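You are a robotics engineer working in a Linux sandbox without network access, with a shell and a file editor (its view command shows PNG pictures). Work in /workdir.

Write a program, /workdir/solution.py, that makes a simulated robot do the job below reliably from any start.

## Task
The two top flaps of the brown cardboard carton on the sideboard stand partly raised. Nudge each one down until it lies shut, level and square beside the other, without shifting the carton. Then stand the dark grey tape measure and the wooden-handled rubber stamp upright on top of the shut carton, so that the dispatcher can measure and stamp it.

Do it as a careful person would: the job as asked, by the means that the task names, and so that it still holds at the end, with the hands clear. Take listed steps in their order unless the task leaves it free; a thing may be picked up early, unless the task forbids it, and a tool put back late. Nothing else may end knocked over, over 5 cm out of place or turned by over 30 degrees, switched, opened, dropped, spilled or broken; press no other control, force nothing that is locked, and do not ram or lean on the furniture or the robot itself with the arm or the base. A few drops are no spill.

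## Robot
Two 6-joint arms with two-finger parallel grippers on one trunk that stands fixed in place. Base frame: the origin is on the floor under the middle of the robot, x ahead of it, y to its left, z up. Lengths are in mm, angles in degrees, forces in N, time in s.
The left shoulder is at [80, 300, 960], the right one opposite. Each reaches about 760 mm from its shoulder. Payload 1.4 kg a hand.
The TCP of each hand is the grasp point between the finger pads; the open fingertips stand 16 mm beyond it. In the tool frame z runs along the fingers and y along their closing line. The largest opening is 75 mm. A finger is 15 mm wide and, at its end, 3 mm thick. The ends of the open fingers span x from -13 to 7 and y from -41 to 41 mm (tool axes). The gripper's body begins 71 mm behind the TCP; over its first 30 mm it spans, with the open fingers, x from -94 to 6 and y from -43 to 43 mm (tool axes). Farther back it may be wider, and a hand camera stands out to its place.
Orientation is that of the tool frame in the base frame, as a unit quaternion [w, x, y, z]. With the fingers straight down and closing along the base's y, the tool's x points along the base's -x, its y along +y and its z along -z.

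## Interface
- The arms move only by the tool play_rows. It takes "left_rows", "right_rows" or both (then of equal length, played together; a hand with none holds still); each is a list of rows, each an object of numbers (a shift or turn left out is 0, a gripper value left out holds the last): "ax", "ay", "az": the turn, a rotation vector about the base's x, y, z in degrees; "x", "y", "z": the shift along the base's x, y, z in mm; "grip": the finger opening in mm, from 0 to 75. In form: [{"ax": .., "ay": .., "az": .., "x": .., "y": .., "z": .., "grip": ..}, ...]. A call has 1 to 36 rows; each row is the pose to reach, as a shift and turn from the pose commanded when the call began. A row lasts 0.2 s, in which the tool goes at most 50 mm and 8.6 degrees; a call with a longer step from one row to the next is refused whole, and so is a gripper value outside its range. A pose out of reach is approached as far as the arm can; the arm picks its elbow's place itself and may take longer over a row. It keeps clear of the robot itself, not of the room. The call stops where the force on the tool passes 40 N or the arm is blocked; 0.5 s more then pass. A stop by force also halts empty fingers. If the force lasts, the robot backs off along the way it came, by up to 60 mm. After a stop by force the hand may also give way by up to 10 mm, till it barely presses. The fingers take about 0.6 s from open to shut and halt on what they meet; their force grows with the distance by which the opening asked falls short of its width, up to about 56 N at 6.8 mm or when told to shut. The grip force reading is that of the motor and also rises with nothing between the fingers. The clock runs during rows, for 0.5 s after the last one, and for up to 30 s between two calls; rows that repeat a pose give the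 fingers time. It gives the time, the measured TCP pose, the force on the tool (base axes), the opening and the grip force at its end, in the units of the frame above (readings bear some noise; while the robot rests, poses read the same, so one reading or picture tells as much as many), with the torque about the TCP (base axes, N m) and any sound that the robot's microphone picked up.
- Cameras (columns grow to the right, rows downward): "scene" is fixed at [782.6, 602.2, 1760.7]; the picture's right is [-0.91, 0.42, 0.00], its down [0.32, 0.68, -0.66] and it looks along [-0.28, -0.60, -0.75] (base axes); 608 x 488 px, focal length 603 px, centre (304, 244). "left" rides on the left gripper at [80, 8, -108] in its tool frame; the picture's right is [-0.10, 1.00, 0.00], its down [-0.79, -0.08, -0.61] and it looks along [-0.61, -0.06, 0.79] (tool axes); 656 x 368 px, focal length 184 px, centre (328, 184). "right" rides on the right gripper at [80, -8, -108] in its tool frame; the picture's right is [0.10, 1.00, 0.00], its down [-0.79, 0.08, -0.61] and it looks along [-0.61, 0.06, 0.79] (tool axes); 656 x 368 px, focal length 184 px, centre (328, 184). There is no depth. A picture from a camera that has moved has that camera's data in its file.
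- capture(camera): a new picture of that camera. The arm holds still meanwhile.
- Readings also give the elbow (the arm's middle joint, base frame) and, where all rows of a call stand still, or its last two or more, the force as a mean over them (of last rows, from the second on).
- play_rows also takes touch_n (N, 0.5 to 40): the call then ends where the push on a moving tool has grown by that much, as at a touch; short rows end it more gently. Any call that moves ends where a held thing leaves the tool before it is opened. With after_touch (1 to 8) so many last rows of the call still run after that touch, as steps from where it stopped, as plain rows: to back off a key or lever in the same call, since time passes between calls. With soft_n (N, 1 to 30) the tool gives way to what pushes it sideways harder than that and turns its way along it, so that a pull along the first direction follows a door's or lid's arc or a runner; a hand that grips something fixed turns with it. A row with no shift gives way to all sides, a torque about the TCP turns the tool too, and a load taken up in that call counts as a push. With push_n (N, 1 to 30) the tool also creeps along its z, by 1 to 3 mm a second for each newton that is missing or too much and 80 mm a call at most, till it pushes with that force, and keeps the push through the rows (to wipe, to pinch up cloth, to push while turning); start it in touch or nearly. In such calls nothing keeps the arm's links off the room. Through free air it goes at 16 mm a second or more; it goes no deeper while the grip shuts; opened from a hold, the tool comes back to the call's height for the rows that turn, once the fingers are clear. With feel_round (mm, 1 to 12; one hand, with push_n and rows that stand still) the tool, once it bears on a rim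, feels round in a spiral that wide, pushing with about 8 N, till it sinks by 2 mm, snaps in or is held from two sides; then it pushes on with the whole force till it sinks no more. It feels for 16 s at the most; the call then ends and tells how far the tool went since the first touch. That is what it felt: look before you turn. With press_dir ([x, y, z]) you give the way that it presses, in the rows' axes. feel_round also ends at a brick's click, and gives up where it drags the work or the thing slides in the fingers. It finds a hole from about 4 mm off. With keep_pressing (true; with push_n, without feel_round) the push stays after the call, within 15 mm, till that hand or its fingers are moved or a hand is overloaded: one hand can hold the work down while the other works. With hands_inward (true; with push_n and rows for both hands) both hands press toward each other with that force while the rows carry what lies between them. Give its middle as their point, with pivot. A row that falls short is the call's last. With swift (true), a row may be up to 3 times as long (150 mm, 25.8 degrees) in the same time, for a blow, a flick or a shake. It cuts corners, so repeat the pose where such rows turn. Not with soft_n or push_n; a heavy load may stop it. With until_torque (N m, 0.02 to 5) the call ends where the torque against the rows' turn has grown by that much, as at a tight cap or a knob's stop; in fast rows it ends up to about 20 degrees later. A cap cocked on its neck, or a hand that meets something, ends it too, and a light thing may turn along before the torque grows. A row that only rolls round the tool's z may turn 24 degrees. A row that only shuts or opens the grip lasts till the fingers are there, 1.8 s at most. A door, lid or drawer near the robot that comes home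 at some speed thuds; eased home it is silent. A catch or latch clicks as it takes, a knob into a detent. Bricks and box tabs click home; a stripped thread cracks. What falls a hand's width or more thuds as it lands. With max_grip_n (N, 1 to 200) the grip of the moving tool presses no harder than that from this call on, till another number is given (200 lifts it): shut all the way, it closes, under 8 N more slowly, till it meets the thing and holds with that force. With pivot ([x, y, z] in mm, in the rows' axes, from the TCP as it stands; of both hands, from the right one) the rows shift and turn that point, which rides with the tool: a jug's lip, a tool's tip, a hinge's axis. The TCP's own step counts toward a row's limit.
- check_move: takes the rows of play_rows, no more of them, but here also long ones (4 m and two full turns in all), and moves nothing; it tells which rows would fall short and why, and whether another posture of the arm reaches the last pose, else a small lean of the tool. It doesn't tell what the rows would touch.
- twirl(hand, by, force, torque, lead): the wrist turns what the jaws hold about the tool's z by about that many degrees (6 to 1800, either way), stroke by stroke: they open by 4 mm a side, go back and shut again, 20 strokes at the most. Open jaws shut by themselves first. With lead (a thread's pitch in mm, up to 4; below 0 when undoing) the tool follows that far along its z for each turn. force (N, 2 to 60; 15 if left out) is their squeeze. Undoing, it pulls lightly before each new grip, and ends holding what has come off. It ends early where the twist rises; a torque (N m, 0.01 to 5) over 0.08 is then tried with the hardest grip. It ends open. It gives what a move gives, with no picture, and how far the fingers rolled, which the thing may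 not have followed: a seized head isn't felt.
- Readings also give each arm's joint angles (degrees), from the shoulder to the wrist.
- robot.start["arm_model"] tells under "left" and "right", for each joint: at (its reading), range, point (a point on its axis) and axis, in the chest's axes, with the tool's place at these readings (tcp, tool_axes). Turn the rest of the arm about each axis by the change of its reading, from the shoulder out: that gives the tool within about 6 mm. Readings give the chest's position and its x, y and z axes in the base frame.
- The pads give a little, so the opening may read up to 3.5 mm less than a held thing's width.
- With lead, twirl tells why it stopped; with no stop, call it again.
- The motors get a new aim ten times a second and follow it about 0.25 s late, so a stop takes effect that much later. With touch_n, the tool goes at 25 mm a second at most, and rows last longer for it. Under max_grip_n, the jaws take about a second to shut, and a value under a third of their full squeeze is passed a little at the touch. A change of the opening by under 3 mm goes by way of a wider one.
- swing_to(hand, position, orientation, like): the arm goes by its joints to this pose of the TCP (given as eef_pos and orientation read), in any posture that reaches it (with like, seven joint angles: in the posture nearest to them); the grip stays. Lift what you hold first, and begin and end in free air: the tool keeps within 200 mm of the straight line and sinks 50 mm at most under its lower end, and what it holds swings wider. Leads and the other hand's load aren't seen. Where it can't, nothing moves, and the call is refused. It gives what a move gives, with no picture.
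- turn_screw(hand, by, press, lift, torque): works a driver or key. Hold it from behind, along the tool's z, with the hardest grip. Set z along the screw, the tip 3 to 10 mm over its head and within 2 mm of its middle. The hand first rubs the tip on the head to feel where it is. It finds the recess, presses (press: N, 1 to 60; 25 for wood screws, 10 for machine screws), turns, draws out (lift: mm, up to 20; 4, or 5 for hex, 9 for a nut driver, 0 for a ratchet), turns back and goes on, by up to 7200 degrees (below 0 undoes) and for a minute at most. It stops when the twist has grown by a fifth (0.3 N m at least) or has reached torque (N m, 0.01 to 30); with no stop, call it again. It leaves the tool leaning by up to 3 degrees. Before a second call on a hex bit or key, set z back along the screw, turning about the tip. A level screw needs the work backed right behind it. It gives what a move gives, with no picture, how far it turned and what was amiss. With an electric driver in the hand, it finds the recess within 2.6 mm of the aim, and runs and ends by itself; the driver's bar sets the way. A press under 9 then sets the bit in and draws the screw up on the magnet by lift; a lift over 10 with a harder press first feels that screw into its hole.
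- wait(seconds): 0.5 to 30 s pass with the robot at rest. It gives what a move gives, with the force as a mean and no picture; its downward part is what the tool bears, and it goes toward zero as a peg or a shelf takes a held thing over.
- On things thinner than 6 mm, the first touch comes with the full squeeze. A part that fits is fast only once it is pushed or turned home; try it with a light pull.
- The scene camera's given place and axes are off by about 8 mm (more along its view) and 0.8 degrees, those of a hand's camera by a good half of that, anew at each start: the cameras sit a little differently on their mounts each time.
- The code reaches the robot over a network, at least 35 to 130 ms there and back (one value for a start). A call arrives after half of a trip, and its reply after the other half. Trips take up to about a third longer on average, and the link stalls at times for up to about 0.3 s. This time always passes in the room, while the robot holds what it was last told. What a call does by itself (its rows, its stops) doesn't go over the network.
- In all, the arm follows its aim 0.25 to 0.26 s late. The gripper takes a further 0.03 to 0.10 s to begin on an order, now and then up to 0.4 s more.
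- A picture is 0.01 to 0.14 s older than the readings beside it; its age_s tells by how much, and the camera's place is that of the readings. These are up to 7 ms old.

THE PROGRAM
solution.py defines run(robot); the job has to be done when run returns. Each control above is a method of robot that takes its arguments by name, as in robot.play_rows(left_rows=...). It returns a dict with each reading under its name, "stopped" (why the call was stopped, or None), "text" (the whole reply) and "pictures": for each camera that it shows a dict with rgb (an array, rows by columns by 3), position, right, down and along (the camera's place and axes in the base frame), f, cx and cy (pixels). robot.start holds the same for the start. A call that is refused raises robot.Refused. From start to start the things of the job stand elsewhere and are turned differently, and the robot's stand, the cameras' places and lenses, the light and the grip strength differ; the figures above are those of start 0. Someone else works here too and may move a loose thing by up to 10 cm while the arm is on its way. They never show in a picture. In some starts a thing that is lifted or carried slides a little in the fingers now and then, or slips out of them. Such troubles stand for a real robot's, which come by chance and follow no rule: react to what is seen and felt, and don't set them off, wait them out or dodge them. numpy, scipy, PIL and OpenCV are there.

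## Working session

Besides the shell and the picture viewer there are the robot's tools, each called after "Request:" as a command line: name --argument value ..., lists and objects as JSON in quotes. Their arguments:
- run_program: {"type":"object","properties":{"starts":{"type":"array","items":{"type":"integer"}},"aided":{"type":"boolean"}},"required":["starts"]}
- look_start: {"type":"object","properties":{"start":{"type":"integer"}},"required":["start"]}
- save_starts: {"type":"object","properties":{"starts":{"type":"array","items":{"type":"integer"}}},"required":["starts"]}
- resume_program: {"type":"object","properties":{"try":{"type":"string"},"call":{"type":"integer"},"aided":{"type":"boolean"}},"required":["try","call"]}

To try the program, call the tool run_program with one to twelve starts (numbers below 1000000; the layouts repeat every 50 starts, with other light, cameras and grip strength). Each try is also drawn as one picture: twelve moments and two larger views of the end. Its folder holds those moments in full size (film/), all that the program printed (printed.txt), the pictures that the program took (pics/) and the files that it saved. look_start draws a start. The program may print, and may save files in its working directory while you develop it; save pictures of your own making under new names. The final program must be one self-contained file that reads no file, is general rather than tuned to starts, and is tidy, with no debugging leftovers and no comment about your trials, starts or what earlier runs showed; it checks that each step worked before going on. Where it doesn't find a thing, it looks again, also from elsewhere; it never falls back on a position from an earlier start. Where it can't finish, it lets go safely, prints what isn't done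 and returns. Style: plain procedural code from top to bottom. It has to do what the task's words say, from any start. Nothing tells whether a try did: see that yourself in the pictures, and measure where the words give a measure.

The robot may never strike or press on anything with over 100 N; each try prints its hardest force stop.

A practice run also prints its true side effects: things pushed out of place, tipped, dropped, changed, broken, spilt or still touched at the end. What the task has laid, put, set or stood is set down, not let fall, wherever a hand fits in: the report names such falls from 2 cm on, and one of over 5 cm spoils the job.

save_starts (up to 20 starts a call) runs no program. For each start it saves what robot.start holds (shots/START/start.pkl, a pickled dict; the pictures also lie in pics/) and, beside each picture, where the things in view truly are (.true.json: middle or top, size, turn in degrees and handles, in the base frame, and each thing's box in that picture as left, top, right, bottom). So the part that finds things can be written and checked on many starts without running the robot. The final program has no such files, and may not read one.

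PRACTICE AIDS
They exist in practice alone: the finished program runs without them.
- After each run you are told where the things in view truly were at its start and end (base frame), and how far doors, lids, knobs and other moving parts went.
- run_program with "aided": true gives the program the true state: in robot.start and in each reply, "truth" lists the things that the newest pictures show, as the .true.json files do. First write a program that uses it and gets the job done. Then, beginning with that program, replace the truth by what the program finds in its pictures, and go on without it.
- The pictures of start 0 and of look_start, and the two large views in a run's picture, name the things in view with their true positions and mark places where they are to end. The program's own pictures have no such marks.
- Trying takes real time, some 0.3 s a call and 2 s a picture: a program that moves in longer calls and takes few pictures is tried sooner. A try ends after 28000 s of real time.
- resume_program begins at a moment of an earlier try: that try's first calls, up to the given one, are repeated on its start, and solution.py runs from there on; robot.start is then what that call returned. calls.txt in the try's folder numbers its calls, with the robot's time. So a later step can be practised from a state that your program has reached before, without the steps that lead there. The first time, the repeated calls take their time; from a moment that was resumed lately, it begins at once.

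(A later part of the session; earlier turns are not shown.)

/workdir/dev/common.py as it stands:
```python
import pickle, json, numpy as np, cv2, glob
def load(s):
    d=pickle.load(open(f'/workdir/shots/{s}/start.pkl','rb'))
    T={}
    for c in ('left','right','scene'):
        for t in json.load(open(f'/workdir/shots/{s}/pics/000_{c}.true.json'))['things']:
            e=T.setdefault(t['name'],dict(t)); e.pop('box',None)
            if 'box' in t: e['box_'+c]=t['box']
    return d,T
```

View /workdir/dev/m0.png

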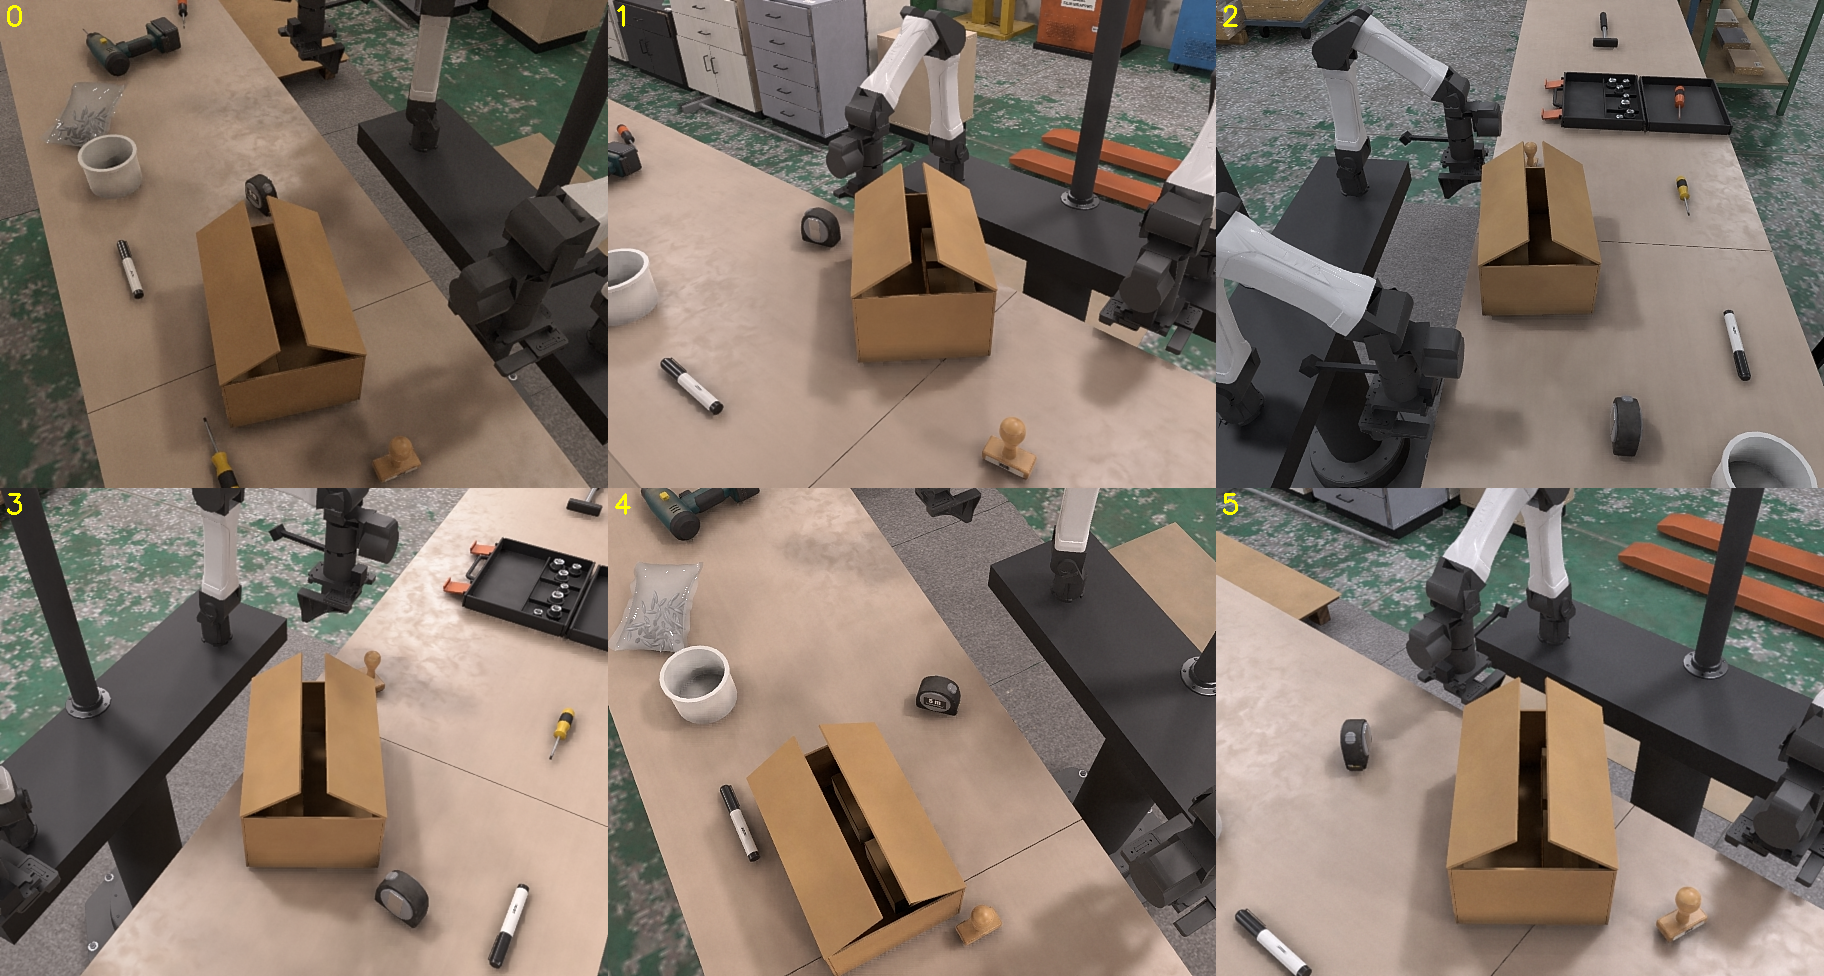

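View /workdir/dev/m6.png

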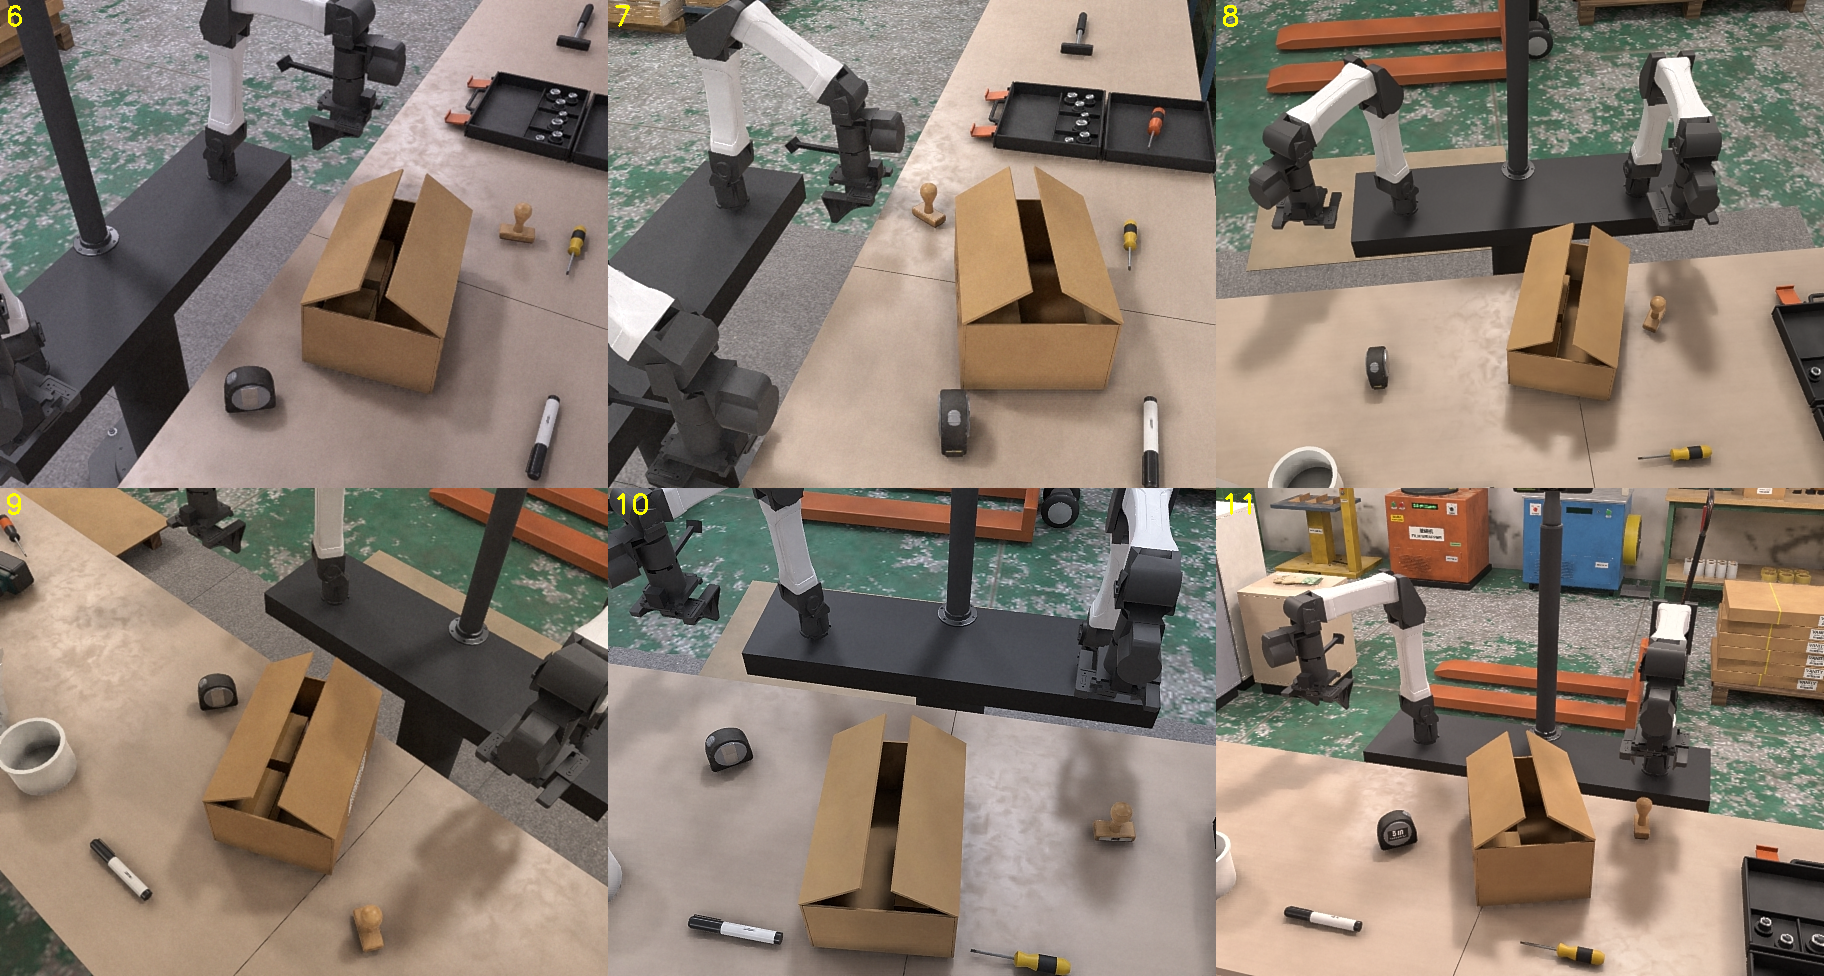

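View /workdir/dev/m18.png

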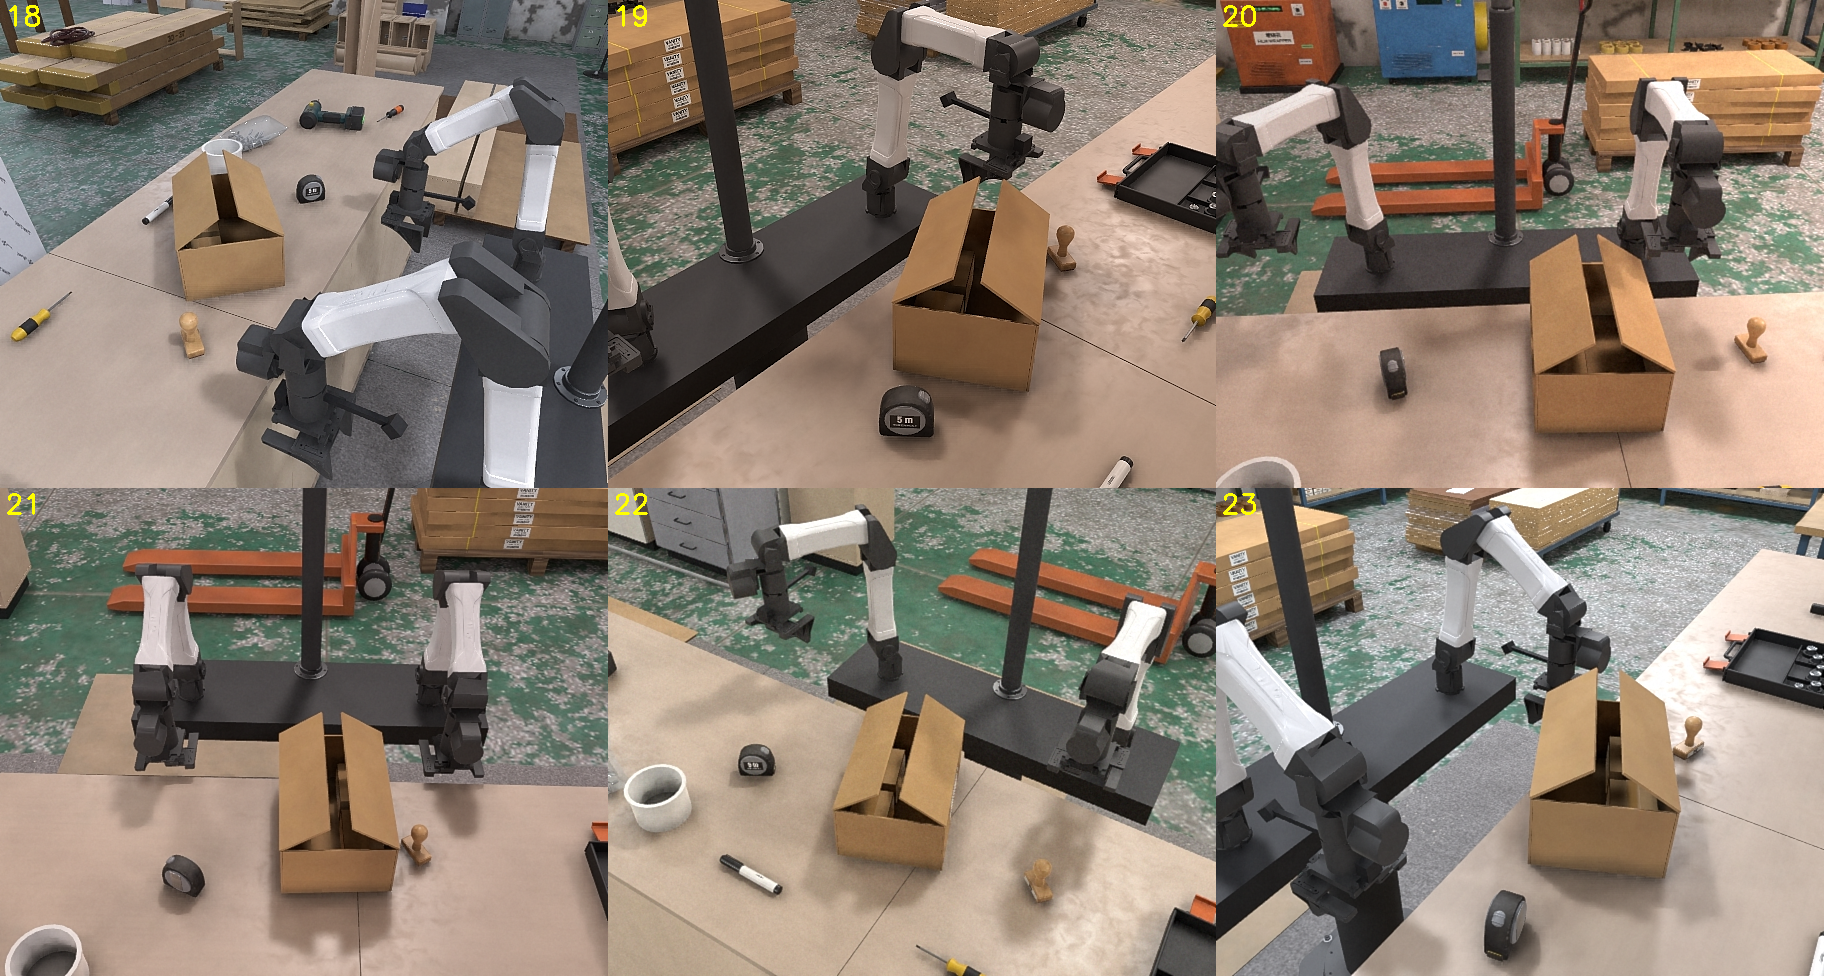

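```bash
cd /workdir/dev && cat > kin0.py <<'E'
from common import *
from scipy.spatial.transform import Rotation as Ro
np.set_printoptions(precision=2,suppress=True,linewidth=150)
def fk(m,q):
    R=np.eye(3);t=np.zeros(3);P=[];A=[]
    for a,p,q0,qq in zip(m['axis'],m['point'],m['at'],q):
        a=np.array(a);p=np.array(p)
        P.append(R@p+t);A.append(R@a)
        if not a.any(): continue
        r=Ro.from_rotvec(a/np.linalg.norm(a)*np.radians(qq-q0)).as_matrix()
        t=R@(p-r@p)+t;R=R@r
    return R@np.array(m['tcp'])+t,R@np.array(m['tool_axes']).T,np.array(P),np.array(A)
if __name__=='__main__':
  for s in (0,1,2):
    d,T=load(s)
    for h in('left','right'):
        p,R,P,A=fk(d['arm_model'][h],[0,0,0,90,90,90,0])
        print(s,h,d['arm_model'][h]['at'],p,R.ravel())
        if s==0: print(np.hstack([P,A]))
E
python3 kin0.py
```

```text
0 left [-0.28, 4.74, 0.0, 87.4, 87.52, 89.67, -0.2] [280.99 300.    83.75] [-1.  0. -0. -0.  1. -0.  0. -0. -1.]
[[ 60.   300.   -40.9    0.     0.    -1.  ]
 [ 80.   300.     0.     0.     1.     0.  ]
 [ 80.   300.     0.     0.     0.     0.  ]
 [ 79.98 300.   264.     0.     1.    -0.  ]
 [325.02 299.99 323.99   0.     1.    -0.  ]
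 [364.48 300.   249.96   1.    -0.    -0.  ]
 [324.97 299.99 214.69   0.     0.     1.  ]]
0 right [-36.23, 1.35, 0.0, 90.8, 87.65, 90.4, -35.84] [ 281.08 -300.04   83.65] [-1. -0.  0. -0.  1.  0. -0.  0. -1.]
[[  60.   -300.    -40.9     0.      0.      1.  ]
 [  79.96 -300.      0.     -0.      1.      0.  ]
 [  79.96 -300.      0.      0.      0.      0.  ]
 [  80.04 -299.97  263.98   -0.      1.     -0.  ]
 [ 325.02 -299.95  324.01   -0.      1.     -0.  ]
 [ 364.46 -300.    249.97   -1.     -0.     -0.  ]
 [ 325.01 -300.05  214.71    0.      0.     -1.  ]]
1 left [-0.21, 7.76, 0.0, 118.26, 53.59, 89.71, -0.19] [281.01 299.99  83.65] [-1. -0. -0. -0.  1.  0.  0.  0. -1.]
1 right [-0.21, 7.98, 0.0, 118.32, 53.58, 90.45, -0.26] [ 281.01 -299.99   83.7 ] [-1. -0. -0. -0.  1.  0.  0.  0. -1.]
2 left [-0.07, 7.63, 0.0, 117.57, 55.7, 90.37, -0.27] [280.93 300.02  83.71] [-1.  0. -0.  0.  1. -0.  0. -0. -1.]
2 right [-0.23, 7.85, 0.0, 118.35, 53.41, 89.66, -0.22] [ 280.99 -300.03   83.63] [-1.  0. -0.  0.  1. -0.  0. -0. -1.]
```

```bash
cd /workdir/dev && cat > kin.py <<'E'
import numpy as np
from scipy.spatial.transform import Rotation as Ro
SIDE={'left':1.0,'right':-1.0}
UPPER,FORE,BEND,WRIST=264.0,np.hypot(245,60),np.degrees(np.arctan2(60,245)),74.0
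TOOL=np.array([44.0,0,166.3])
LO=np.array([-148,-88,2,-88,2,-118.]);HI=np.array([173,118,175,88,178,118.])
def ik(hand,p,R):
    s=SIDE[hand]
    w=p-R@TOOL-np.array([60,300*s,960])
    az=np.arctan2(w[...,1],w[...,0])
    rad=np.stack([np.cos(az),np.sin(az),0*az],-1);lat=np.stack([-np.sin(az),np.cos(az),0*az],-1)
    z=R[...,:,2]+0*rad
    pitch=np.arctan2((z*rad).sum(-1),z[...,2])%(2*np.pi)
    yaw=np.arcsin(np.clip((z*lat).sum(-1),-1,1))
    x0=rad*np.cos(pitch)[...,None]-np.sin(pitch)[...,None]*np.array([0,0,1.])
    y0=np.cross(z,x0)
    roll=np.arctan2((R[...,:,0]*y0).sum(-1),(R[...,:,0]*x0).sum(-1))
    r=np.hypot(w[...,0],w[...,1])-20-WRIST*np.sin(pitch);h=w[...,2]-WRIST*np.cos(pitch)
    d=np.hypot(r,h)
    e=np.arccos(np.clip((d*d-UPPER**2-FORE**2)/(2*UPPER*FORE),-1,1))
    q2=np.degrees(np.arctan2(r,h)-np.arctan2(FORE*np.sin(e),UPPER+FORE*np.cos(e)))
    q4=np.degrees(e)+BEND
    return np.stack([-s*np.degrees(az),q2,q4,np.degrees(pitch)-q2-q4,90+s*np.degrees(yaw),-s*np.degrees(roll)],-1)
def margin(q):
    lo=LO.copy();lo[2]=BEND+15
    return np.minimum(q-lo,HI-q).min(-1)
def aim(head,tilt,roll=0):
    head,tilt,roll=np.broadcast_arrays(head,tilt,roll)
    return Ro.from_euler('ZYZ',np.stack([head,180-tilt,roll],-1).reshape(-1,3),degrees=True).as_matrix().reshape(head.shape+(3,3))
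if __name__=='__main__':
    from kin0 import *
    d,T=load(0)
    for h in SIDE:
        q=[20,30,0,60,40,120,50]
        p,R,_,_=fk(d['arm_model'][h],q)
        print(ik(h,p+[0,0,960],R))
    for z in (960,1050,1095,1140):
      for dh in (0,30,60,90):
        out=[]
        for r in range(350,800,50):
            t=np.arange(-30,91,1.)
            m=margin(ik('right',np.array([60+r,-300,z]),aim(dh,t)))
            ok=t[m>3]
            out.append(f'{r}:{ok.min():.0f}..{ok.max():.0f}' if len(ok) else f'{r}:--')
        print(z,dh,' '.join(out))
E
python3 kin.py
```

```text
[ 20.    29.99  60.02  40.   120.    50.01]
[ 19.99  30.01  59.99  40.   119.99  49.99]
960 0 350:-5..90 400:1..90 450:8..90 500:18..90 550:29..90 600:40..90 650:51..90 700:63..90 750:80..90
960 30 350:-6..90 400:0..90 450:8..90 500:19..90 550:32..90 600:44..90 650:56..90 700:71..90 750:--
960 60 350:-13..85 400:-3..90 450:10..90 500:26..90 550:48..90 600:67..90 650:83..90 700:-- 750:--
960 90 350:-30..45 400:-30..35 450:-- 500:-- 550:-- 600:-- 650:-- 700:-- 750:--
1050 0 350:12..90 400:16..90 450:21..90 500:31..90 550:40..90 600:50..90 650:60..90 700:72..90 750:89..90
1050 30 350:13..90 400:17..90 450:24..90 500:34..90 550:44..90 600:55..90 650:67..90 700:81..90 750:--
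1050 60 350:21..85 400:28..90 450:37..90 500:50..90 550:66..90 600:78..90 650:90..90 700:-- 750:--
1050 90 350:-- 400:-- 450:-- 500:-- 550:-- 600:-- 650:-- 700:-- 750:--
1095 0 350:20..90 400:24..90 450:29..90 500:38..90 550:47..90 600:56..90 650:66..90 700:78..90 750:--
1095 30 350:23..90 400:27..90 450:32..90 500:42..90 550:52..90 600:62..90 650:73..90 700:87..90 750:--
1095 60 350:41..85 400:45..90 450:51..90 500:62..90 550:74..90 600:83..90 650:-- 700:-- 750:--
1095 90 350:-- 400:-- 450:-- 500:-- 550:-- 600:-- 650:-- 700:-- 750:--
1140 0 350:29..90 400:32..90 450:38..90 500:46..90 550:54..90 600:63..90 650:72..90 700:85..90 750:--
1140 30 350:33..90 400:36..90 450:42..90 500:50..90 550:59..90 600:69..90 650:79..90 700:-- 750:--
1140 60 350:62..85 400:60..90 450:63..90 500:72..90 550:80..90 600:87..90 650:-- 700:-- 750:--
1140 90 350:-- 400:-- 450:-- 500:-- 550:-- 600:-- 650:-- 700:-- 750:--
```

```bash
cd /workdir && cat dev/kin.py | sed '/^if __name__/,$d' > dev/head.py && cat > dev/exp1.py <<'E'
import os,time
def quat(R): 
    x,y,z,w=Ro.from_matrix(R).as_quat(); return [w,x,y,z]
def pose(r,h):
    w,x,y,z=r[h+'_orientation']; return np.array(r[h+'_eef_pos']),Ro.from_quat([x,y,z,w]).as_matrix()
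def tr(r): return {t['name']:t for t in r.get('truth',[])}
def flaps(r):
    T=tr(r); return [(n[15:20],t.get('now')) for n,t in T.items() if 'flap' in n],T.get('untaped carton',{}).get('centre')
def run(robot):
    print(os.getcwd(),os.listdir('.'),os.path.exists('/workdir/dev'))
    T=tr(robot.start); c=T['untaped carton']; h='left'
    print(robot.check_move(left_rows=[{'z':100}])['text'])
    r=robot.swing_to(hand=h,position=[380,300,1180],orientation=quat(aim(0,50,0))); print(r['text'],list(r),list(r['pictures']))
    for n in ('front','back'):
        f=T[f'untaped carton {n} flap']; ax=np.array(f['axis']); ax*=np.sign(ax[1])
        piv=np.array(f['pivot']); u=np.array(c['centre'])-piv;u[2]=0;u/=np.linalg.norm(u)
        tip=piv+ax*100+u*65; tip[2]=1125
        head=np.degrees(np.arctan2(tip[1]-300,tip[0]-60))
        R=aim(head,55 if n=='front' else 68,-70)
        off=min([R@[0,s*39,16] for s in(1,-1)],key=lambda v:v[2])
        p=tip-off; print(ik(h,p,R))
        r=robot.swing_to(hand=h,position=list(p+[0,0,10]),orientation=quat(R)); print(r['text'],p)
        robot.capture(camera='scene');robot.capture(camera='left')
        for dz in (30,15,15,10,5,5,5,5,5):
            r=robot.play_rows(left_rows=[{'z':-dz*(i+1)/3} for i in range(3)])
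            print(list(r['pictures']),r['clock'],r['left_eef_pos'],r['left_contact_force'],r['stopped'],flaps(r), (pose(r,h)[0]+off)[2])
        print(r['text'])
        r=robot.capture(camera='scene');print(r['text'],flaps(r));robot.capture(camera='left')
        r=robot.play_rows(left_rows=[{'z':95*(i+1)/6} for i in range(6)])
        r=robot.capture(camera='scene');print(flaps(r))
        r=robot.wait(seconds=10);r=robot.capture(camera='scene');print(flaps(r))
E
cat dev/head.py dev/exp1.py > solution.py
```

```text
(no output)
```

Request:
run_program --starts '[0]' --aided true

```text
start 0: the program ran to its end; ended at 53 s after 38 calls; force stops 0; side effects: none; picture: runs/003_start0/film.png
truly, at the start (base frame, mm): untaped carton front flap middle [537.0, 101.0, 1076.0], turned to 34.8 degrees (shut 0.0, open 170.0); untaped carton back flap middle [653.0, 77.0, 1076.0], turned to 34.9 degrees (shut 0.0, open 170.0); tape measure middle [502.0, -208.0, 953.0], turned 104.0 degrees; untaped carton middle [595.0, 89.0, 983.0], turned -101.0 degrees; rubber stamp middle [528.0, 357.0, 959.0], turned 177.0 degrees; right case latch middle [437.0, 577.0, 934.0], turned to 100.0 degrees (shut 0.0, open 100.0); pin box middle [658.0, 148.0, 954.0], turned -101.0 degrees
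truly, at the end (base frame, mm): untaped carton front flap middle [546.0, 99.0, 1048.0], turned to -0.0 degrees (shut 0.0, open 170.0); untaped carton back flap middle [645.0, 79.0, 1048.0], turned to -0.0 degrees (shut 0.0, open 170.0); tape measure middle [502.0, -208.0, 953.0], turned 104.0 degrees; untaped carton middle [595.0, 89.0, 983.0], turned -101.0 degrees; rubber stamp middle [528.0, 357.0, 959.0], turned 177.0 degrees; stubby screwdriver middle [750.0, 247.0, 931.0], turned -90.0 degrees; marker pen middle [780.0, -150.0, 929.0], turned -90.0 degrees
truly, parts that move: untaped carton front flap turns from 0 (shut) to 170 (open) degrees: 34.8 at the start, -0 to 34.8 on the way, -0 at the end; untaped carton back flap turns from 0 (shut) to 170 (open) degrees: 34.9 at the start, -0 to 34.9 on the way, -0 at the end; right case latch turns from 0 (shut) to 100 (open) degrees: 100 at the start, 100 to 100 on the way, 100 at the end
contact_force: [-0.1, 0.6, -0.4]
right_ft_torque: [0.02, 0.0, -0.01]
right_opening: 74.9
right_gripper_force: 0.1
right_joint angles: [-36.2, 1.4, 0.0, 90.8, 87.6, 90.4, -35.8]
right_elbow: [81.0, -315.1, 1223.9]
chest position: [0.2, -0.1, 960.2]
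chest axes: [[1.0, 0.0, 0.0], [0.0, 1.0, 0.0], [0.0, 0.0, 1.0]] [ 645.56705542  167.147611   1164.97315072]
[] 30.1 [648.4, 170.1, 1137.8] [10.9, -1.8, 5.2] None ([('front', -0.0), ('back ', 26.0)], [595.0, 89.0, 983.0]) 1097.8268492816637
[] 31.4 [647.6, 169.8, 1123.7] [6.7, -0.4, 2.3] None ([('front', -0.0), ('back ', 18.3)], [595.0, 89.0, 983.0]) 1083.7268492816638
[] 32.6 [648.5, 169.4, 1109.5] [6.6, -0.1, 2.6] None ([('front', -0.0), ('back ', 8.0)], [595.0, 89.0, 983.0]) 1069.5268492816638
[] 33.9 [648.5, 169.2, 1101.4] [6.1, -0.1, 2.2] None ([('front', -0.0), ('back ', 1.3)], [595.0, 89.0, 983.0]) 1061.4268492816639
[] 35.1 [648.2, 168.8, 1099.8] [1.3, 0.1, 2.3] None ([('front', -0.0), ('back ', -0.0)], [595.0, 89.0, 983.0]) 1059.8268492816637
[] 36.5 [648.4, 168.7, 1100.1] [9.1, -0.6, 5.2] None ([('front', -0.0), ('back ', -0.0)], [595.0, 89.0, 983.0]) 1060.1268492816637
[] 37.7 [649.3, 168.6, 1099.4] [4.7, -0.4, 3.8] None ([('front', -0.0), ('back ', -0.0)], [595.0, 89.0, 983.0]) 1059.4268492816639
[] 39.0 [650.0, 168.7, 1099.5] [5.3, -0.3, 2.8] None ([('front', -0.0), ('back ', -0.0)], [595.0, 89.0, 983.0]) 1059.5268492816638
[] 40.3 [650.5, 168.6, 1099.3] [5.7, -0.8, 3.5] None ([('front', -0.0), ('back ', -0.0)], [595.0, 89.0, 983.0]) 1059.3268492816637
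clock: 40.3
left_eef_pos: [650.5, 168.6, 1099.3]
left_orientation: [0.443, -0.398, 0.709, -0.378]
left_contact_force: [5.7, -0.8, 3.5]
left_ft_torque: [0.06, 0.01, 0.01]
left_opening: 74.9
left_gripper_force: 0.1
left_joint angles: [7.8, 24.8, 0.0, 80.9, 3.0, 86.8, 68.7]
left_elbow: [190.0, 281.9, 1199.9]
right_eef_pos: [236.5, -462.6, 1034.4]
right_orientation: [-0.001, 0.003, 1.0, -0.004]
right_contact_force: [0.3, 0.7, -0.9]
right_ft_torque: [-0.01, -0.03, -0.02]
right_opening: 74.9
right_gripper_force: 0.1
right_joint angles: [-36.2, 1.4, 0.0, 90.8, 87.6, 90.4, -35.8]
right_elbow: [81.0, -315.1, 1223.9]
left joints allow a turn about the tool's z of: [190.0, -40.0]
chest position: [0.1, -0.1, 960.2]
chest axes: [[1.0, 0.0, 0.0001], [0.0, 1.0, 0.0], [-0.0001, 0.0, 1.0]]
taken ([('front', -0.0), ('back ', -0.0)], [595.0, 89.0, 983.0])
([('front', -0.0), ('back ', -0.0)], [595.0, 89.0, 983.0])
([('front', -0.0), ('back ', -0.0)], [595.0, 89.0, 983.0])
```

```bash
cd /workdir/runs/003_start0 && ls . pics film && grep -v '^right\|^chest' printed.txt | head -50; head -8 calls.txt | cut -c1-250
```

```text
.:
calls.txt
film
film.png
pics
printed.txt
solution.py

film:
00_0s.png
01_3s.png
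02_13s.png
03_15s.png
04_17s.png
05_28s.png
06_29s.png
07_39s.png
08_40s.png
09_43s.png
10_53s.png
11_53s.png

pics:
000_left.json
000_left.png
000_right.json
000_right.png
000_scene.json
000_scene.png
004_scene.json
004_scene.png
005_left.json
005_left.png
017_scene.json
017_scene.png
018_left.json
018_left.png
020_scene.json
020_scene.png
023_scene.json
023_scene.png
025_scene.json
025_scene.png
026_left.json
026_left.png
038_scene.json
038_scene.png
039_left.json
039_left.png
041_scene.json
041_scene.png
044_scene.json
044_scene.png
/workdir/runs/003_start0 ['.link', 'solution.py', 'printed.txt', 'pics'] True
left hand would fall short: row 1 (row 1: joint 4 at its end (1 is at the shoulder); short by 99.0 mm and 0.0 degrees; no clear posture reaches the last pose from here; it does with the tool turned by [0.0, -30.0, 0.0] degrees about the base axes)
clock: 1.2
left_eef_pos: [378.7, 301.5, 1183.7]
left_orientation: [0.427, -0.001, 0.904, 0.001]
left_contact_force: [-0.4, 0.1, 1.7]
left_ft_torque: [0.05, 0.09, -0.02]
left_opening: 74.9
left_gripper_force: 0.0
left_joint angles: [-0.3, -13.1, 0.0, 79.5, 63.0, 90.0, -0.1]
left_elbow: [20.0, 299.8, 1217.0]
[ 7.61467427 23.78630112 53.39900498 47.87687175 86.8127358  67.76538221]
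clock: 2.5
left_eef_pos: [585.2, 182.7, 1173.0]
left_orientation: [0.35, -0.437, 0.774, -0.297]
left_contact_force: [-5.8, 1.1, -5.5]
left_ft_torque: [0.04, 0.01, -0.01]
left_opening: 74.9
left_gripper_force: 0.1
left_joint angles: [7.4, 25.3, 0.0, 48.6, 51.5, 87.2, 67.7]
left_elbow: [191.9, 283.2, 1199.1]
[] 4.1 [588.4, 182.1, 1139.5] [3.8, -0.8, 2.3] None ([('front', 34.1), ('back ', 34.8)], [595.0, 89.0, 983.0]) 1100.302482896901
[] 5.3 [588.3, 181.9, 1124.8] [6.3, 0.1, 2.5] None ([('front', 24.0), ('back ', 34.8)], [595.0, 89.0, 983.0]) 1085.602482896901
[] 6.6 [589.1, 181.5, 1111.8] [4.6, 0.3, 3.2] None ([('front', 13.1), ('back ', 34.8)], [595.0, 89.0, 983.0]) 1072.602482896901
[] 7.8 [588.5, 181.6, 1100.3] [6.2, -0.1, 3.8] None ([('front', 3.1), ('back ', 34.8)], [595.0, 89.0, 983.0]) 1061.102482896901
[] 9.1 [588.4, 181.3, 1096.9] [3.9, 0.0, 2.2] None ([('front', 0.1), ('back ', 34.8)], [595.0, 89.0, 983.0]) 1057.702482896901
[] 10.3 [589.7, 181.0, 1096.8] [5.8, -0.5, 2.6] None ([('front', -0.0), ('back ', 34.8)], [595.0, 89.0, 983.0]) 1057.602482896901
[] 11.8 [590.6, 180.4, 1097.0] [5.0, -0.2, 4.6] None ([('front', -0.0), ('back ', 34.8)], [595.0, 89.0, 983.0]) 1057.802482896901
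[] 13.2 [590.9, 180.2, 1097.0] [5.0, -0.2, 4.3] None ([('front', -0.0), ('back ', 34.7)], [595.0, 89.0, 983.0]) 1057.802482896901
[] 14.4 [591.1, 180.0, 1096.8] [3.7, 0.0, 6.3] None ([('front', -0.0), ('back ', 34.7)], [595.0, 89.0, 983.0]) 1057.602482896901
clock: 14.4
left_eef_pos: [591.1, 180.0, 1096.8]
left_orientation: [0.368, -0.429, 0.763, -0.313]
left_contact_force: [3.7, 0.0, 6.3]
left_ft_torque: [0.07, 0.06, 0.01]
left_opening: 74.9
left_gripper_force: 0.1
left_joint angles: [7.5, 17.4, 0.0, 80.4, 24.5, 87.0, 67.8]
left_elbow: [158.1, 287.1, 1211.8]
left joints allow a turn about the tool's z of: [190.0, -50.0]
taken ([('front', -0.0), ('back ', 34.7)], [595.0, 89.0, 983.0])
([('front', -0.0), ('back ', 34.7)], [595.0, 89.0, 983.0])
([('front', -0.0), ('back ', 34.7)], [595.0, 89.0, 983.0])
[ 7.96213865 27.86100493 58.46127291 25.71592219 86.71090955 68.66953999]
clock: 28.6
left_eef_pos: [642.8, 170.4, 1181.4]
left_orientation: [0.427, -0.404, 0.723, -0.363]
left_contact_force: [-4.1, 0.7, -0.8]
left_ft_torque: [0.03, 0.14, 0.02]
left_opening: 74.9
1 0.1 s check_move
2 1.2 s swing_to
3 2.5 s swing_to
4 2.6 s capture
5 2.8 s capture
6 4.1 s play_rows
7 5.3 s play_rows
8 6.6 s play_rows
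```

View /workdir/runs/003_start0/film.png

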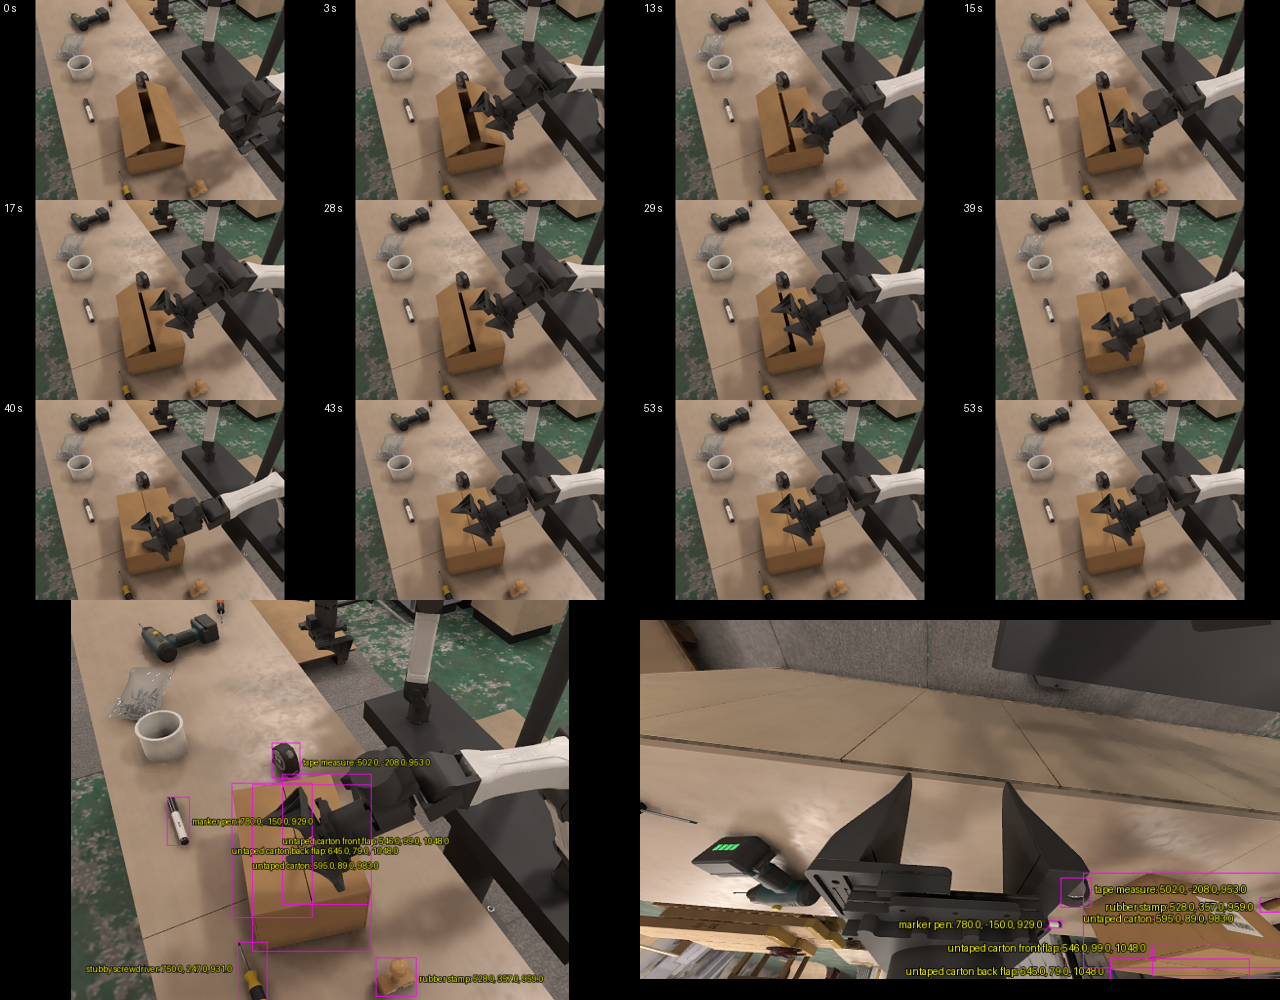

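```bash
cd /workdir && cat > dev/exp2.py <<'E'
import os,time
def quat(R): 
    x,y,z,w=Ro.from_matrix(R).as_quat(); return [w,x,y,z]
def pose(r,h):
    w,x,y,z=r[h+'_orientation']; return np.array(r[h+'_eef_pos']),Ro.from_quat([x,y,z,w]).as_matrix()
def tr(r): return {t['name']:t for t in r.get('truth',[])}
np.set_printoptions(precision=1,suppress=True,linewidth=150)
def run(robot):
    T=tr(robot.start); h='right'
    r=robot.swing_to(hand=h,position=[380,-400,1180],orientation=quat(aim(0,50,0)))
    R=aim(0,80,0)
    r=robot.swing_to(hand=h,position=[620,-370,1060],orientation=quat(R))
    robot.capture(camera='scene')
    z=1060
    for dz in [20]+[10]*9:
        r=robot.play_rows(right_rows=[{'z':-dz*(i+1)/2} for i in range(2)]);z-=dz
        p,Rm=pose(r,h)
        print(z,p,r['right_contact_force'],r['right_ft_torque'],r['stopped'],'tilt',np.degrees(np.arccos(-Rm[2,2])).round(1),'cam',p+Rm@[80,-8,-108])
    robot.capture(camera='scene');robot.capture(camera=h)
    r=robot.play_rows(right_rows=[{'z':200*(i+1)/6} for i in range(6)])
    for h,n,hd in (('right','tape measure',40),('left','rubber stamp',10)):
        c=np.array(T[n]['centre'])
        if h=='left': r=robot.swing_to(hand=h,position=[380,330,1180],orientation=quat(aim(0,50,0)))
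        for tilt,back,up in ((40,60,60),(55,70,10),(55,0,15)):
            if h=='right' and back==0: hd=104
            R=aim(hd,tilt,0); p=c-back*R[:,2]+[0,0,up]
            if h=='right' and back==0: R=aim(104,15,0); p=c+[0,0,70]
            print(ik(h,p,R))
            try: r=robot.swing_to(hand=h,position=list(p),orientation=quat(R))
            except robot.Refused as e: print(e)
            print(p,pose(r,h)[0])
            robot.capture(camera=h);robot.capture(camera='scene')
E
cat dev/head.py dev/exp2.py > solution.py
```

```text
(no output)
```

Request:
run_program --starts '[0]' --aided true

```text
start 0: the program ran to its end; ended at 24 s after 35 calls; force stops 0; side effects: none; picture: runs/004_start0/film.png
truly, at the start (base frame, mm): untaped carton front flap middle [537.0, 101.0, 1076.0], turned to 34.8 degrees (shut 0.0, open 170.0); untaped carton back flap middle [653.0, 77.0, 1076.0], turned to 34.9 degrees (shut 0.0, open 170.0); tape measure middle [502.0, -208.0, 953.0], turned 104.0 degrees; untaped carton middle [595.0, 89.0, 983.0], turned -101.0 degrees; rubber stamp middle [528.0, 357.0, 959.0], turned 177.0 degrees; right case latch middle [437.0, 577.0, 934.0], turned to 100.0 degrees (shut 0.0, open 100.0); pin box middle [658.0, 148.0, 954.0], turned -101.0 degrees
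truly, at the end (base frame, mm): untaped carton front flap middle [537.0, 101.0, 1076.0], turned to 34.8 degrees (shut 0.0, open 170.0); untaped carton back flap middle [653.0, 77.0, 1076.0], turned to 34.9 degrees (shut 0.0, open 170.0); tape measure middle [502.0, -208.0, 953.0], turned 104.0 degrees; untaped carton middle [595.0, 89.0, 983.0], turned -101.0 degrees; rubber stamp middle [528.0, 357.0, 959.0], turned 177.0 degrees; right case latch middle [437.0, 577.0, 934.0], turned to 100.0 degrees (shut 0.0, open 100.0); stubby screwdriver middle [750.0, 247.0, 931.0], turned -90.0 degrees; pin box middle [658.0, 148.0, 954.0], turned -101.0 degrees; tool case middle [560.0, 665.0, 937.0], turned -90.0 degrees; fittings tub middle [750.0, -400.0, 958.0], turned -90.0 degrees; marker pen middle [780.0, -150.0, 929.0], turned -90.0 degrees; hex socket middle [645.0, 680.0, 936.0], turned -90.0 degrees; hex socket middle [630.0, 730.0, 936.0], turned -90.0 degrees; tool case lid middle [801.0, 665.0, 928.0], turned to -0.0 degrees (shut 180.0, open 0.0); hex socket middle [610.0, 770.0, 936.0], turned -90.0 degrees
truly, parts that move: untaped carton front flap turns from 0 (shut) to 170 (open) degrees: 34.8 at the start, 34.8 to 34.8 on the way, 34.8 at the end; untaped carton back flap turns from 0 (shut) to 170 (open) degrees: 34.9 at the start, 34.9 to 34.9 on the way, 34.9 at the end; right case latch turns from 0 (shut) to 100 (open) degrees: 100 at the start, 100 to 100 on the way, 100 at the end; left case latch turns from 0 (shut) to 100 (open) degrees: 100 at the start, 100 to 100 on the way, 100 at the end; tool case lid turns from 180 (shut) to 0 (open) degrees: -0 at the start, -0 to -0 on the way, -0 at the end
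1040 [ 619.4 -370.1 1048. ] [1.7, -0.4, 2.2] [-0.04, 0.08, 0.06] None tilt 80.4 cam [ 499.7 -379.1  987.1]
1030 [ 619.6 -370.9 1037.4] [1.2, -1.2, 2.9] [-0.01, 0.12, 0.02] None tilt 80.5 cam [ 499.9 -379.4  976.3]
1020 [ 620.2 -371.2 1027.7] [3.8, -0.5, 2.2] [0.0, 0.12, 0.0] None tilt 80.4 cam [ 500.4 -379.7  966.8]
1010 [ 620.1 -369.8 1016.6] [1.3, 0.3, 2.8] [-0.01, 0.08, 0.05] None tilt 80.4 cam [ 500.3 -378.5  955.7]
1000 [ 620.6 -370.1 1008.1] [-0.8, -0.8, 1.6] [-0.01, 0.07, 0.06] None tilt 80.4 cam [ 500.8 -378.8  947.2]
990 [ 620.9 -370.6  997.6] [3.9, -1.8, 1.8] [-0.06, 0.04, 0.04] None tilt 80.4 cam [ 501.1 -379.3  936.7]
980 [ 622.  -371.1 1000.6] [-2.9, 0.3, 6.0] [-0.01, 0.79, 0.04] None tilt 82.0 cam [ 503.9 -380.   936.5]
970 [ 622.7 -370.8 1003.6] [-2.9, -0.3, 8.3] [-0.03, 1.33, -0.05] None tilt 83.5 cam [ 506.4 -379.9  936.4]
960 [ 624.6 -371.5 1006.8] [-5.2, 1.2, 13.0] [-0.06, 1.91, -0.09] None tilt 85.2 cam [ 510.3 -380.7  936.2]
950 [ 626.4 -372.6 1010.5] [-5.5, 1.1, 14.2] [-0.02, 2.25, -0.13] None tilt 87.1 cam [ 514.5 -382.3  936.3]
[  3.2  10.9  79.8  55.3  67.4 -29.8]
[ 472.5 -232.8 1059. ] [ 472.1 -233.5 1051.5]
[ -3.   -2.  114.5  21.3  56.1 -28.1]
[ 458.1 -244.9 1003.2] [ 459.8 -244.9 1002.6]
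[ 11.7  54.4  13.8 112.4  75.  -92.4]
it found no way there; nothing moved
[ 502. -208. 1023.] [ 459.8 -244.9 1002.6]
[-6.  10.2 80.4 49.5 92.6  3.1]
[ 490.   350.3 1065. ] [ 490.2  351.5 1059.8]
[ -5.2  -5.7 118.5  12.3  93.9   2.7]
[ 471.5  347.  1009.2] [ 473.5  347.8 1008.4]
[ -6.    8.4 112.2   4.4  93.3   2.3]
[528. 357. 974.] [523.7 355.5 973.2]
```

```bash
cd /workdir/dev && cat > grid.py <<'E'
import sys,cv2,numpy as np,os
cols=int(sys.argv[1]); sc=float(sys.argv[2]); fs=sys.argv[3:]
ims=[]
for f in fs:
    im=cv2.imread(f); im=cv2.resize(im,None,fx=sc,fy=sc,interpolation=cv2.INTER_AREA if sc<1 else cv2.INTER_CUBIC)
    cv2.putText(im,os.path.basename(f)[:-4],(3,14),0,0.45,(0,255,255),1); ims.append(im)
H=max(i.shape[0] for i in ims);W=max(i.shape[1] for i in ims)
out=np.zeros((H*((len(ims)+cols-1)//cols),W*cols,3),np.uint8)
for k,i in enumerate(ims): out[k//cols*H:k//cols*H+i.shape[0],k%cols*W:k%cols*W+i.shape[1]]=i
cv2.imwrite('/workdir/dev/g.png',out)
E
ls ../runs/004_start0/pics/*.png | xargs -n1 basename | tr '\n' ' '; python3 grid.py 2 1 $(ls ../runs/004_start0/pics/*t.png | grep -v 000_ | sed 4d)
```

```text
000_left.png 000_right.png 000_scene.png 003_scene.png 016_scene.png 017_right.png 020_right.png 021_scene.png 023_right.png 024_scene.png 026_right.png 027_scene.png 030_left.png 031_scene.png 033_left.png 034_scene.png 036_left.png 037_scene.png 
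```

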